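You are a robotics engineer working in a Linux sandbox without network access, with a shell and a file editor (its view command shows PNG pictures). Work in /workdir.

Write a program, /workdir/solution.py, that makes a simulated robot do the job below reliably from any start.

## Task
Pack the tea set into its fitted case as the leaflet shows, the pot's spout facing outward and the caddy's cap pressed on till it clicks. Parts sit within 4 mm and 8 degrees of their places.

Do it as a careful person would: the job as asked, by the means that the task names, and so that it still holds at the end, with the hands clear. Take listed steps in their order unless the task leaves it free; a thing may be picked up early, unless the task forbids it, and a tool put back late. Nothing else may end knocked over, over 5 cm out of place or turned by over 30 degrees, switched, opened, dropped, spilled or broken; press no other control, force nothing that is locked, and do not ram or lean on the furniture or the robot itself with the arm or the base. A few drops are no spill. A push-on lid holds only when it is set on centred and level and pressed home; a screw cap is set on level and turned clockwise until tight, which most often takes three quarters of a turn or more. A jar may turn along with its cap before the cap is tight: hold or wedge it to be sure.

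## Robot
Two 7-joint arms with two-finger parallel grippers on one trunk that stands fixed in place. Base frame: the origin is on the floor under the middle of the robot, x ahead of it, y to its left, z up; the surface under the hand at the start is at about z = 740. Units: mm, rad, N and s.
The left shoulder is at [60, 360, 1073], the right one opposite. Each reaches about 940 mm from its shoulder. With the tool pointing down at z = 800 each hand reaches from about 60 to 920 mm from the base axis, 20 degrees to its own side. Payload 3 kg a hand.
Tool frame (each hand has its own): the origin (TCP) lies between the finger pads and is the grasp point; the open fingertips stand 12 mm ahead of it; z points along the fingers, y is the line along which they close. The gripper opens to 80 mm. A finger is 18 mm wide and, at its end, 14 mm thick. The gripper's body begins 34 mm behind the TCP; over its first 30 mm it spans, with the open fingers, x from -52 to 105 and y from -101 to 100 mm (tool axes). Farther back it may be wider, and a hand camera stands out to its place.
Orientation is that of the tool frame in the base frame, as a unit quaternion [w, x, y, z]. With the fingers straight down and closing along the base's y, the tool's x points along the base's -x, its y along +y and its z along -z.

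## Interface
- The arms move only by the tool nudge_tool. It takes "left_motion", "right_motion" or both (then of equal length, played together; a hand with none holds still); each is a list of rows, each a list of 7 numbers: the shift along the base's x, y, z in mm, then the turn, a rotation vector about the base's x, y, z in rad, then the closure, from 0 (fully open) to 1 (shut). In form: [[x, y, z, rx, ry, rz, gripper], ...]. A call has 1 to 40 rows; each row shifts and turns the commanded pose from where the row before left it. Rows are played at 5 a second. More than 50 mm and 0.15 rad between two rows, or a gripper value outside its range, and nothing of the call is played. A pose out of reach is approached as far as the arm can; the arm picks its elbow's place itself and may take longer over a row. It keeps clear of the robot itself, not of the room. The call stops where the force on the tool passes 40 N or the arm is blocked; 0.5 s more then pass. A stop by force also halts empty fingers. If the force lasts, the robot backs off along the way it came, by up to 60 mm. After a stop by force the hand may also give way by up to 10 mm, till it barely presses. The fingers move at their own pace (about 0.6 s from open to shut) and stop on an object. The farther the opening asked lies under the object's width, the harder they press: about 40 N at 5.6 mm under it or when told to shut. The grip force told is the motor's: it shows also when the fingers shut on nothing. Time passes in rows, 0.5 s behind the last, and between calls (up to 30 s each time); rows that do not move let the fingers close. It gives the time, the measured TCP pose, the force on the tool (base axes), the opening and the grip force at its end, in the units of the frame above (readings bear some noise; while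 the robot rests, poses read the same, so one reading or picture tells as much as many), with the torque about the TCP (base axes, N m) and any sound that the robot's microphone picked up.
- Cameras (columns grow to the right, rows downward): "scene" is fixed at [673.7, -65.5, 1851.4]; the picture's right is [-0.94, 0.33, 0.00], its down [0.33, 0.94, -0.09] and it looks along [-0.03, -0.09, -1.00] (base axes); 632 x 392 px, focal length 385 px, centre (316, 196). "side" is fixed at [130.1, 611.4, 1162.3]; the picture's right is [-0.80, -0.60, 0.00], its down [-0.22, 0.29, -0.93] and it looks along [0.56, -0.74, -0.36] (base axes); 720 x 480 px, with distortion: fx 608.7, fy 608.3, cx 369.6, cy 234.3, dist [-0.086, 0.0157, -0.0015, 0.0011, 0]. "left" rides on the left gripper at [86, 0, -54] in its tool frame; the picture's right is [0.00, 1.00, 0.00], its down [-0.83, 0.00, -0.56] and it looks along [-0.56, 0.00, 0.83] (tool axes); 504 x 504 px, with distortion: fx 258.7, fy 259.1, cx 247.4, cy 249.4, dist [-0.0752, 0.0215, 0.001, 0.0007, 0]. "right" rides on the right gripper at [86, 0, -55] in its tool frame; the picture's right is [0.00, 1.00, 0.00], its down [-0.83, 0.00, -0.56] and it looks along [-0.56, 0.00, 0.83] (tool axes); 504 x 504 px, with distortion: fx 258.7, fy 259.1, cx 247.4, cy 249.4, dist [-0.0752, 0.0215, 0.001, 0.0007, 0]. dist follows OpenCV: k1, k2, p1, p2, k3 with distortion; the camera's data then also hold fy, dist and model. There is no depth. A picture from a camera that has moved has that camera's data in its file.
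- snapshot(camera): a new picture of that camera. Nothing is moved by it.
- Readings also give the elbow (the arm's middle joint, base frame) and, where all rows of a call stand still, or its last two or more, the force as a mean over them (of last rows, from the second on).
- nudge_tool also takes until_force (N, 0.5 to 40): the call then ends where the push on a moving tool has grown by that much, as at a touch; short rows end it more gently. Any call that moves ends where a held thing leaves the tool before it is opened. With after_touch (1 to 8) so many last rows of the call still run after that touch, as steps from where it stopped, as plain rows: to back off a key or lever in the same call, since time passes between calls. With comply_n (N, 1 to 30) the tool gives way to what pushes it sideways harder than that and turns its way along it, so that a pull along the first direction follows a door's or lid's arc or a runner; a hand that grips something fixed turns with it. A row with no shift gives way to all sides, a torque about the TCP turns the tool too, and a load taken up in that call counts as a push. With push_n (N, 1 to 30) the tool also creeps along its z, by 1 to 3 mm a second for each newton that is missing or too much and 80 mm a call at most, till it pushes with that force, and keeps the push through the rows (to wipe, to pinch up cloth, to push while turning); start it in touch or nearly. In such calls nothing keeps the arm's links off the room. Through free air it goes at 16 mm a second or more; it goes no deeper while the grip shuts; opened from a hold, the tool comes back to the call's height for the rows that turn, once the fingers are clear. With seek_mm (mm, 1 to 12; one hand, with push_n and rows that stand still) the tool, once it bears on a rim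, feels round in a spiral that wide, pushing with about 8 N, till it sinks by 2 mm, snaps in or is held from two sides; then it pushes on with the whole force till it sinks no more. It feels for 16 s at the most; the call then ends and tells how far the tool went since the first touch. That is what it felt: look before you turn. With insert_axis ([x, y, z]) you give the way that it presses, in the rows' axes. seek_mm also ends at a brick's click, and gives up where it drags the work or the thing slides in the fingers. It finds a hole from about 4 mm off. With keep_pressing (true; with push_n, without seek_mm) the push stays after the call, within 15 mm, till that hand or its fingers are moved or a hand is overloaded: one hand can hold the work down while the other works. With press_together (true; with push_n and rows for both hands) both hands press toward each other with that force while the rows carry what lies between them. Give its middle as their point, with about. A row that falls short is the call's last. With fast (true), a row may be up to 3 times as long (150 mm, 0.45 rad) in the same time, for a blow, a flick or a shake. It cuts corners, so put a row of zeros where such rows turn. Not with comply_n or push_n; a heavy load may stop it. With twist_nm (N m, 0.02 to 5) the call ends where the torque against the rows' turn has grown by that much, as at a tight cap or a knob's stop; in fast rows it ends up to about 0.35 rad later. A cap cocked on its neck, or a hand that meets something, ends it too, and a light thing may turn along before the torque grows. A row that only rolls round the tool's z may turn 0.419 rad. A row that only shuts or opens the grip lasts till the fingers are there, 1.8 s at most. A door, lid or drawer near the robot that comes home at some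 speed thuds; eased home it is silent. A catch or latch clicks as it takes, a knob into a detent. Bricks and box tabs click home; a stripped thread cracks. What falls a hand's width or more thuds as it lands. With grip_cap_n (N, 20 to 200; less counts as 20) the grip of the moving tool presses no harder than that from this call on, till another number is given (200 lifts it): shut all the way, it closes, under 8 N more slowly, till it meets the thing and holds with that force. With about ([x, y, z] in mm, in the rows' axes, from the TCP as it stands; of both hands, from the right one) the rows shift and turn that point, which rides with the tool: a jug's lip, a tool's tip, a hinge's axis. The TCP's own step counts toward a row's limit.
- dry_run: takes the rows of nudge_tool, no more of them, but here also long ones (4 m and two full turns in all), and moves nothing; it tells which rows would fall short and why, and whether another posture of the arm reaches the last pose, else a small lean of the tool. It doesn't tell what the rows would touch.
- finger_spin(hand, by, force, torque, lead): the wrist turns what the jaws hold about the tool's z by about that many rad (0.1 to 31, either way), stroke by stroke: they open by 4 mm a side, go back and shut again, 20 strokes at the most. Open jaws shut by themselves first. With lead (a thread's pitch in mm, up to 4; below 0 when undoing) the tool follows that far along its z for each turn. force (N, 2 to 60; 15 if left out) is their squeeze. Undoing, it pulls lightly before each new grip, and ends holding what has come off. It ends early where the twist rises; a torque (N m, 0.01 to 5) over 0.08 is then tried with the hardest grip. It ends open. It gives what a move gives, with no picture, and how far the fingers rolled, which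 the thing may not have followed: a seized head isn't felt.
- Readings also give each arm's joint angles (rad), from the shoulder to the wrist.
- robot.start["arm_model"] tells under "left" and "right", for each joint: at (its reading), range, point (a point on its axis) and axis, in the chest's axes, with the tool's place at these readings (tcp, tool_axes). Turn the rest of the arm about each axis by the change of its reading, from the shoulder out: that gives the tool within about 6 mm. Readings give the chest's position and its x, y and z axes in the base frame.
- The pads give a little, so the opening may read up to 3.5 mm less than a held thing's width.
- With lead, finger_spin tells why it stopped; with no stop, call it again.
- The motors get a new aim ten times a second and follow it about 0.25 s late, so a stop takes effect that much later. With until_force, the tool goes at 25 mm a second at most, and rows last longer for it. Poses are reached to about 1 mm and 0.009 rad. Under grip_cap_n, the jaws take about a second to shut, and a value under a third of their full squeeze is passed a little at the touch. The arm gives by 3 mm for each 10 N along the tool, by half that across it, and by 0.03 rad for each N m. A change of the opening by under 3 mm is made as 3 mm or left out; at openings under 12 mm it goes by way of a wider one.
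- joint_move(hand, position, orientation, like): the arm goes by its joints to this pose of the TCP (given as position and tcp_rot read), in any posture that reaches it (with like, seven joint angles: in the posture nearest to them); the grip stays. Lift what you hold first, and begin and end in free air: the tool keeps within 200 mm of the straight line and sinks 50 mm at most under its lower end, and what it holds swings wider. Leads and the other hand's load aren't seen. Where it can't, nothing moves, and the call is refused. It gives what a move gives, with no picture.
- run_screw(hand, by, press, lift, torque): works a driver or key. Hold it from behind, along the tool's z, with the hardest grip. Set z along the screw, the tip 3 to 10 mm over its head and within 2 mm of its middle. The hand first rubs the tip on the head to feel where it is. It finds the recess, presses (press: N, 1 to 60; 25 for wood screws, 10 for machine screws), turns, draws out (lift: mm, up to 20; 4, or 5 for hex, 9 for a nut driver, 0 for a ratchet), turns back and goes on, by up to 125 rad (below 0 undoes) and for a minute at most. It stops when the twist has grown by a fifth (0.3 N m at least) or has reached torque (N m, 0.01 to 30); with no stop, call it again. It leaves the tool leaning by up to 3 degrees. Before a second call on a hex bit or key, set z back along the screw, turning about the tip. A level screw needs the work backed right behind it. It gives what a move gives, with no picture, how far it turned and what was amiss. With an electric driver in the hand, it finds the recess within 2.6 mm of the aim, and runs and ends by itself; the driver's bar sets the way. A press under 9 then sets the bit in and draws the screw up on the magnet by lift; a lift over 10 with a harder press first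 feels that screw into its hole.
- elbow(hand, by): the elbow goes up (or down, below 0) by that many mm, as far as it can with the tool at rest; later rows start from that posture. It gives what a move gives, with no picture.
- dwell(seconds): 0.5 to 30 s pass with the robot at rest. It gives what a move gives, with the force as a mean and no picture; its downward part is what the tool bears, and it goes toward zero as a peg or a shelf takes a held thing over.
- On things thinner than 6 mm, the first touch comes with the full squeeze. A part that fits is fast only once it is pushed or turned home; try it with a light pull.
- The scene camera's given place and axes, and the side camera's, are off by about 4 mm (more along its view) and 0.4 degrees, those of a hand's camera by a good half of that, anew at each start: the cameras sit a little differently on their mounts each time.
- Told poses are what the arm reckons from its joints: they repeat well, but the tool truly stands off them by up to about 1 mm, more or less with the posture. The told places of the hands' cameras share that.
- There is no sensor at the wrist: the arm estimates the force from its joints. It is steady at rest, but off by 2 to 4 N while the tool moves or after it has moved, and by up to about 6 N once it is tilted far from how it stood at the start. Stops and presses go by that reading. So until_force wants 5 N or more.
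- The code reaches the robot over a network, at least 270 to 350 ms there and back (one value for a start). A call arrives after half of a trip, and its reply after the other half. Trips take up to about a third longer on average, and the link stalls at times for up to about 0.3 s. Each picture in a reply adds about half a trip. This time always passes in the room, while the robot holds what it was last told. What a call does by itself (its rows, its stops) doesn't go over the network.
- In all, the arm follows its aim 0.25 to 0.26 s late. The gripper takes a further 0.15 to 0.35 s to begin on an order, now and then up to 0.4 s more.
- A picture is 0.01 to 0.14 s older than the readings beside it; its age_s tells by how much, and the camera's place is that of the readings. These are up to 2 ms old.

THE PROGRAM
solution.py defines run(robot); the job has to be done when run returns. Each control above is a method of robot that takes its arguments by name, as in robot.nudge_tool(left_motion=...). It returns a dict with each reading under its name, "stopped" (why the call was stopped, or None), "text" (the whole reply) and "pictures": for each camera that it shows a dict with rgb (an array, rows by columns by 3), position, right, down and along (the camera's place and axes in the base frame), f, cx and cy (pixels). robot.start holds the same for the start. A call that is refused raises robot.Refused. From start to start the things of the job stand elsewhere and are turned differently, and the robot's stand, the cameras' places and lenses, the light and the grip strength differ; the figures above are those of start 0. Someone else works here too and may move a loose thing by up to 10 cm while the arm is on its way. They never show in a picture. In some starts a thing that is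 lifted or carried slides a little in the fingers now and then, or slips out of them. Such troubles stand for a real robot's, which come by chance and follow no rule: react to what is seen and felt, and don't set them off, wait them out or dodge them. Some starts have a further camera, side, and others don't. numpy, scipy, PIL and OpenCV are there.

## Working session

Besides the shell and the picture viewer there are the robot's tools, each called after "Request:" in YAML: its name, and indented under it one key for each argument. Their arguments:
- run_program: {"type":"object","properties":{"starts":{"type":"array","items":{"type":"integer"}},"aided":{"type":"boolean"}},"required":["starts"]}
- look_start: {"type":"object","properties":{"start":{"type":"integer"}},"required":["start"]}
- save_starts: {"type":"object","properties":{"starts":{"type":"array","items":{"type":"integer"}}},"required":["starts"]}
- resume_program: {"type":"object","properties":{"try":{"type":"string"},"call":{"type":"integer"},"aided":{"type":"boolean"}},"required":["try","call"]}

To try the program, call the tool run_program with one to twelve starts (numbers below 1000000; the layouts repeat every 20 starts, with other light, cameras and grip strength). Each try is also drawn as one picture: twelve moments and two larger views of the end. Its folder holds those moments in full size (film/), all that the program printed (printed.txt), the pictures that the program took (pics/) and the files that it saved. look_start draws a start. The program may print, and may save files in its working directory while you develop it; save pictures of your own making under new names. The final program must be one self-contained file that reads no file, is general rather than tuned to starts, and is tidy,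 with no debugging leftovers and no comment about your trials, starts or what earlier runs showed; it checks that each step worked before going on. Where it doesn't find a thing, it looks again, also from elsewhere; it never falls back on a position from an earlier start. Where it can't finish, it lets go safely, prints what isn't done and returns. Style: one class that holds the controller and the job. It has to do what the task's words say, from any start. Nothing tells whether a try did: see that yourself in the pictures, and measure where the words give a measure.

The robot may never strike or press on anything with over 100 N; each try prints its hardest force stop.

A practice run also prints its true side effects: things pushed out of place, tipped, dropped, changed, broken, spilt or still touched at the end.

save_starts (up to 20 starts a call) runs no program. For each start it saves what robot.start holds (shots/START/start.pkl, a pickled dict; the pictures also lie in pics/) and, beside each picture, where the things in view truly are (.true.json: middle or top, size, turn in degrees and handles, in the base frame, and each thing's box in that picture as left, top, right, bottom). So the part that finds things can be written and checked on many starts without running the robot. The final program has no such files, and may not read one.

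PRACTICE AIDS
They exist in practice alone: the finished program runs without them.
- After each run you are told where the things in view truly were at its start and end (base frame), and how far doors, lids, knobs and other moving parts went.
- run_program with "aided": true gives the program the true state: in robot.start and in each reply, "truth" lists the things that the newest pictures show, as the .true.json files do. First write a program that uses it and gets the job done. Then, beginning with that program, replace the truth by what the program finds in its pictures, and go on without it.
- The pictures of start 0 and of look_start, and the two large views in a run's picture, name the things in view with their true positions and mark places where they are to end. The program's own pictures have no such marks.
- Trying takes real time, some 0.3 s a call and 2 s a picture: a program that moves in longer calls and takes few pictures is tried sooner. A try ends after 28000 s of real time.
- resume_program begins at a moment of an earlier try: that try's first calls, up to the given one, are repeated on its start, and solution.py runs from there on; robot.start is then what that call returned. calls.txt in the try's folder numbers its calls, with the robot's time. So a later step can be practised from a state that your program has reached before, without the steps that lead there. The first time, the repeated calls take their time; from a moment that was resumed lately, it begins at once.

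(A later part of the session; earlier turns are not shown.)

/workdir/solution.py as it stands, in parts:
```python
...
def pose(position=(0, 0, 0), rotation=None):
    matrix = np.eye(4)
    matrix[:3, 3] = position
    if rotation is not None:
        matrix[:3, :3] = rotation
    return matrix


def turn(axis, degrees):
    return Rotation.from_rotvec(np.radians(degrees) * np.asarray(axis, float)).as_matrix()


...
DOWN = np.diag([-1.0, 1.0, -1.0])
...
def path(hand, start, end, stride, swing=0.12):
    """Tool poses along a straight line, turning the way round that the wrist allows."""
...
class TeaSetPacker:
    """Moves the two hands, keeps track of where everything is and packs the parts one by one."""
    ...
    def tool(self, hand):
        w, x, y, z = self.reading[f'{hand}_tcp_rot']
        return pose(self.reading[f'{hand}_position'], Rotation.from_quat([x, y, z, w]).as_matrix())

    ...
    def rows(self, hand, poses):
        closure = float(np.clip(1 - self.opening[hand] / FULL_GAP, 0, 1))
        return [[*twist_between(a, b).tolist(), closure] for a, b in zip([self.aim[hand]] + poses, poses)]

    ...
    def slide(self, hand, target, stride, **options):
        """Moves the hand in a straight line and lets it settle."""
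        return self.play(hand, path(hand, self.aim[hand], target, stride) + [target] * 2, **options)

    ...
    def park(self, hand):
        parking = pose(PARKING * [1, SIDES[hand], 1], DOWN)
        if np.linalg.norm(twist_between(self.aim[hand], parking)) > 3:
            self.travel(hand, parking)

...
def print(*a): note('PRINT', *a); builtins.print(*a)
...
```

```bash
cd /workdir && cat src/p[1-6].py > solution.py && cat >> solution.py <<'E'

def run(robot):
    np.set_printoptions(precision=2, suppress=True, linewidth=200)
    me = TeaSetPacker(robot); h = 'left'
    def st(tag): print(tag, me.reading[h + '_position'], me.reading[h + '_joint angles'], me.reading[h + '_elbow'])
    def dry(tag, targets, stride=400):
        poses = []
        for t in targets: poses += path(h, (poses or [me.aim[h]])[-1], t, stride, 1.0)
        t = robot.dry_run(**{h + '_motion': me.rows(h, poses)})['text']
        print('  ', tag, t[:330].replace('\n', ' | ') if 'fall short' in t else 'ok')
    def at(x, y, z, head, pitch=0): return pose((x, y, z), turn(Z, head) @ turn(Y, pitch) @ DOWN)
    me.park('right'); me.park(h); st('park')
    dry('from park', [at(341, 346, 840, -12), at(341, 346, 750, -12)])
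    dry('from park fine', [at(341, 346, 840, -12), at(341, 346, 750, -12)], 20)
    me.slide(h, at(341, 346, 850, -12), 30); st('above')
    for head, pitch in ((-12, 0), (-102, 0), (78, 0), (-170, 0), (-12, 20), (-12, -20), (-102, 20), (-102, -20)):
        dry(f'down {head} {pitch}', [at(341, 346, 850, head, pitch), at(341, 346, 752, head, pitch)], 20)
    for x in (360, 380, 400):
        dry(f'x {x}', [at(x, 346, 850, -12), at(x, 346, 752, -12)], 20)
    me.slide(h, at(341, 346, 770, -12), 10); st('low'); print(me.reading['text'][:300])
    me.aim[h] = me.tool(h)
    for by in (100, -60, -60):
        try:
            me.reading = robot.elbow(hand=h, by=by); st(f'elbow {by}')
        except robot.Refused as e: print('refused', e)
        dry('down', [at(341, 346, 752, -12)], 20)
E
python3 -c "import solution"
```

```text
(no output)
```

Request:
run_program:
  starts: [3]
  aided: true

```text
start 3: the program ran to its end; ended at 21 s after 23 calls; force stops 0; side effects: none; picture: runs/009_start3/film.png
truly, at the start (base frame, mm): small clay pot middle [660.0, 195.0, 775.0], turned -82.0 degrees; steel infuser middle [670.0, 325.0, 768.0], turned -90.0 degrees; clay pot lid middle [578.0, 150.0, 761.0], turned -90.0 degrees; pale green serving jug middle [665.0, -255.0, 778.0], turned -90.0 degrees; bamboo sieve middle [652.0, -446.0, 760.0], turned -92.0 degrees; blue tea caddy middle [468.0, -379.0, 779.0], turned -103.0 degrees; pale green tasting cup middle [575.0, 240.0, 767.0], turned -90.0 degrees; pale green tasting cup middle [612.0, 339.0, 767.0], turned 92.0 degrees; pale green tasting cup middle [580.0, -255.0, 767.0], turned -90.0 degrees; pale green tasting cup middle [585.0, -340.0, 767.0], turned -90.0 degrees; square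 bamboo saucer middle [495.0, 155.0, 753.0], turned -96.0 degrees; square bamboo saucer middle [490.0, 240.0, 753.0], turned -92.0 degrees; square bamboo saucer middle [341.0, 346.0, 744.0], turned 78.0 degrees; square bamboo saucer middle [495.0, -255.0, 753.0], turned -84.0 degrees; bamboo tongs middle [520.0, -527.0, 747.0], turned -15.0 degrees; bamboo pot brush middle [531.0, -380.0, 756.0], turned -93.0 degrees
truly, at the end (base frame, mm): small clay pot middle [660.0, 195.0, 775.0], turned -82.0 degrees; steel infuser middle [670.0, 325.0, 768.0], turned -90.0 degrees; clay pot lid middle [578.0, 150.0, 761.0], turned -90.0 degrees; pale green serving jug middle [665.0, -255.0, 778.0], turned -90.0 degrees; bamboo sieve middle [652.0, -446.0, 760.0], turned -92.0 degrees; blue tea caddy middle [468.0, -379.0, 779.0], turned -103.0 degrees; pale green tasting cup middle [575.0, 240.0, 767.0], turned -90.0 degrees; pale green tasting cup middle [612.0, 339.0, 767.0], turned 92.0 degrees; pale green tasting cup middle [580.0, -255.0, 767.0], turned -90.0 degrees; pale green tasting cup middle [585.0, -340.0, 767.0], turned -90.0 degrees; square bamboo saucer middle [495.0, 155.0, 753.0], turned -96.0 degrees; square bamboo saucer middle [490.0, 240.0, 753.0], turned -92.0 degrees; square bamboo saucer middle [341.0, 346.0, 744.0], turned 78.0 degrees; square bamboo saucer middle [495.0, -255.0, 753.0], turned -84.0 degrees; bamboo tongs middle [520.0, -527.0, 747.0], turned -15.0 degrees; bamboo pot brush middle [531.0, -380.0, 756.0], turned -93.0 degrees
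arm would meet the robot's body; short by 11.0 mm and 0.0 rad; another posture of the arm reaches the last pose)
   down 78 0 left hand would fall short: row 4, 5, 6, 7 (row 4: the arm would meet the robot's body; short by 12.0 mm and 0.0 rad; another posture of the arm reaches the last pose)
   down -170 0 left hand would fall short: row 5, 6, 7, 8 (row 5: the arm would meet the robot's body; short by 11.0 mm and 0.0 rad; another posture of the arm reaches the last pose)
   down -12 20 ok
   down -12 -20 left hand would fall short: row 1, 2, 3, 4, 5, 6 (row 1: the arm would meet the robot's body; short by 0.0 mm and 0.332 rad; another posture of the arm reaches the last pose)
   down -102 20 left hand would fall short: row 2 (row 2: the arm would meet the robot's body; short by 0.0 mm and 0.07 rad; another posture of the arm reaches the last pose)
   down -102 -20 left hand would fall short: row 1, 2, 3, 4, 5, 6, 7 (row 1: the arm would meet the robot's body; short by 0.0 mm and 0.75 rad; another posture of the arm reaches the last pose)
   x 360 left hand would fall short: row 4 (row 4: joint 4 at its end (1 is at the shoulder); short by 17.0 mm and 0.0 rad; another posture of the arm reaches the last pose)
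   x 380 ok
   x 400 ok
low [340.9, 346.2, 829.3] [0.972, -0.239, -1.194, 3.03, -0.833, 0.298, 0.389] [98.0, 441.1, 1386.9]
time_s: 16.3
left_position: [340.9, 346.2, 829.3]
left_tcp_rot: [-0.001, 0.105, 0.995, -0.002]
left_wrist_force: [-1.1, -0.3, 0.0]
left_torque: [-0.03, -0.1, 0.0]
left_finger_gap: 79.9
left_gripper_force: 0.0
left_joint angles: [0.972, -0.239, -1.194, 3.03, -0.833, 0.298, 0.389]
left_elbow: [98.0, 4
elbow 100 [340.9, 346.2, 829.3] [0.972, -0.239, -1.194, 3.03, -0.833, 0.298, 0.389] [98.0, 441.1, 1386.9]
   down left hand would fall short: row 1, 2, 3, 4 (row 1: the arm would meet the robot's body; short by 19.0 mm and 0.0 rad; another posture of the arm reaches the last pose)
elbow -60 [340.9, 346.1, 829.3] [0.972, -0.239, -1.194, 3.03, -0.833, 0.298, 0.389] [98.0, 441.1, 1386.9]
   down left hand would fall short: row 1, 2, 3, 4 (row 1: the arm would meet the robot's body; short by 19.0 mm and 0.0 rad; another posture of the arm reaches the last pose)
elbow -60 [340.9, 346.1, 829.3] [0.972, -0.239, -1.194, 3.03, -0.833, 0.298, 0.389] [98.0, 441.1, 1386.9]
   down left hand would fall short: row 1, 2, 3, 4 (row 1: the arm would meet the robot's body; short by 19.0 mm and 0.0 rad; another posture of the arm reaches the last pose)
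```

```bash
cd /workdir && head -8 runs/009_start3/printed.txt | cut -c1-300
```

```text
park [400.1, 439.8, 1079.7] [-0.079, -0.641, -0.138, 2.646, -0.091, 1.133, -0.15] [-64.1, 362.0, 1375.2]
   from park ok
   from park fine ok
above [340.9, 346.2, 849.2] [0.862, -0.393, -1.105, 3.032, -0.89, 0.452, 0.419] [60.2, 473.9, 1379.1]
   down -12 0 left hand would fall short: row 3, 4, 5, 6 (row 3: the arm would meet the robot's body; short by 20.0 mm and 0.0 rad; another posture of the arm reaches the last pose)
   down -102 0 left hand would fall short: row 4, 5, 6, 7 (row 4: the arm would meet the robot's body; short by 11.0 mm and 0.0 rad; another posture of the arm reaches the last pose)
   down 78 0 left hand would fall short: row 4, 5, 6, 7 (row 4: the arm would meet the robot's body; short by 12.0 mm and 0.0 rad; another posture of the arm reaches the last pose)
   down -170 0 left hand would fall short: row 5, 6, 7, 8 (row 5: the arm would meet the robot's body; short by 11.0 mm and 0.0 rad; another posture of the arm reaches the last pose)
```

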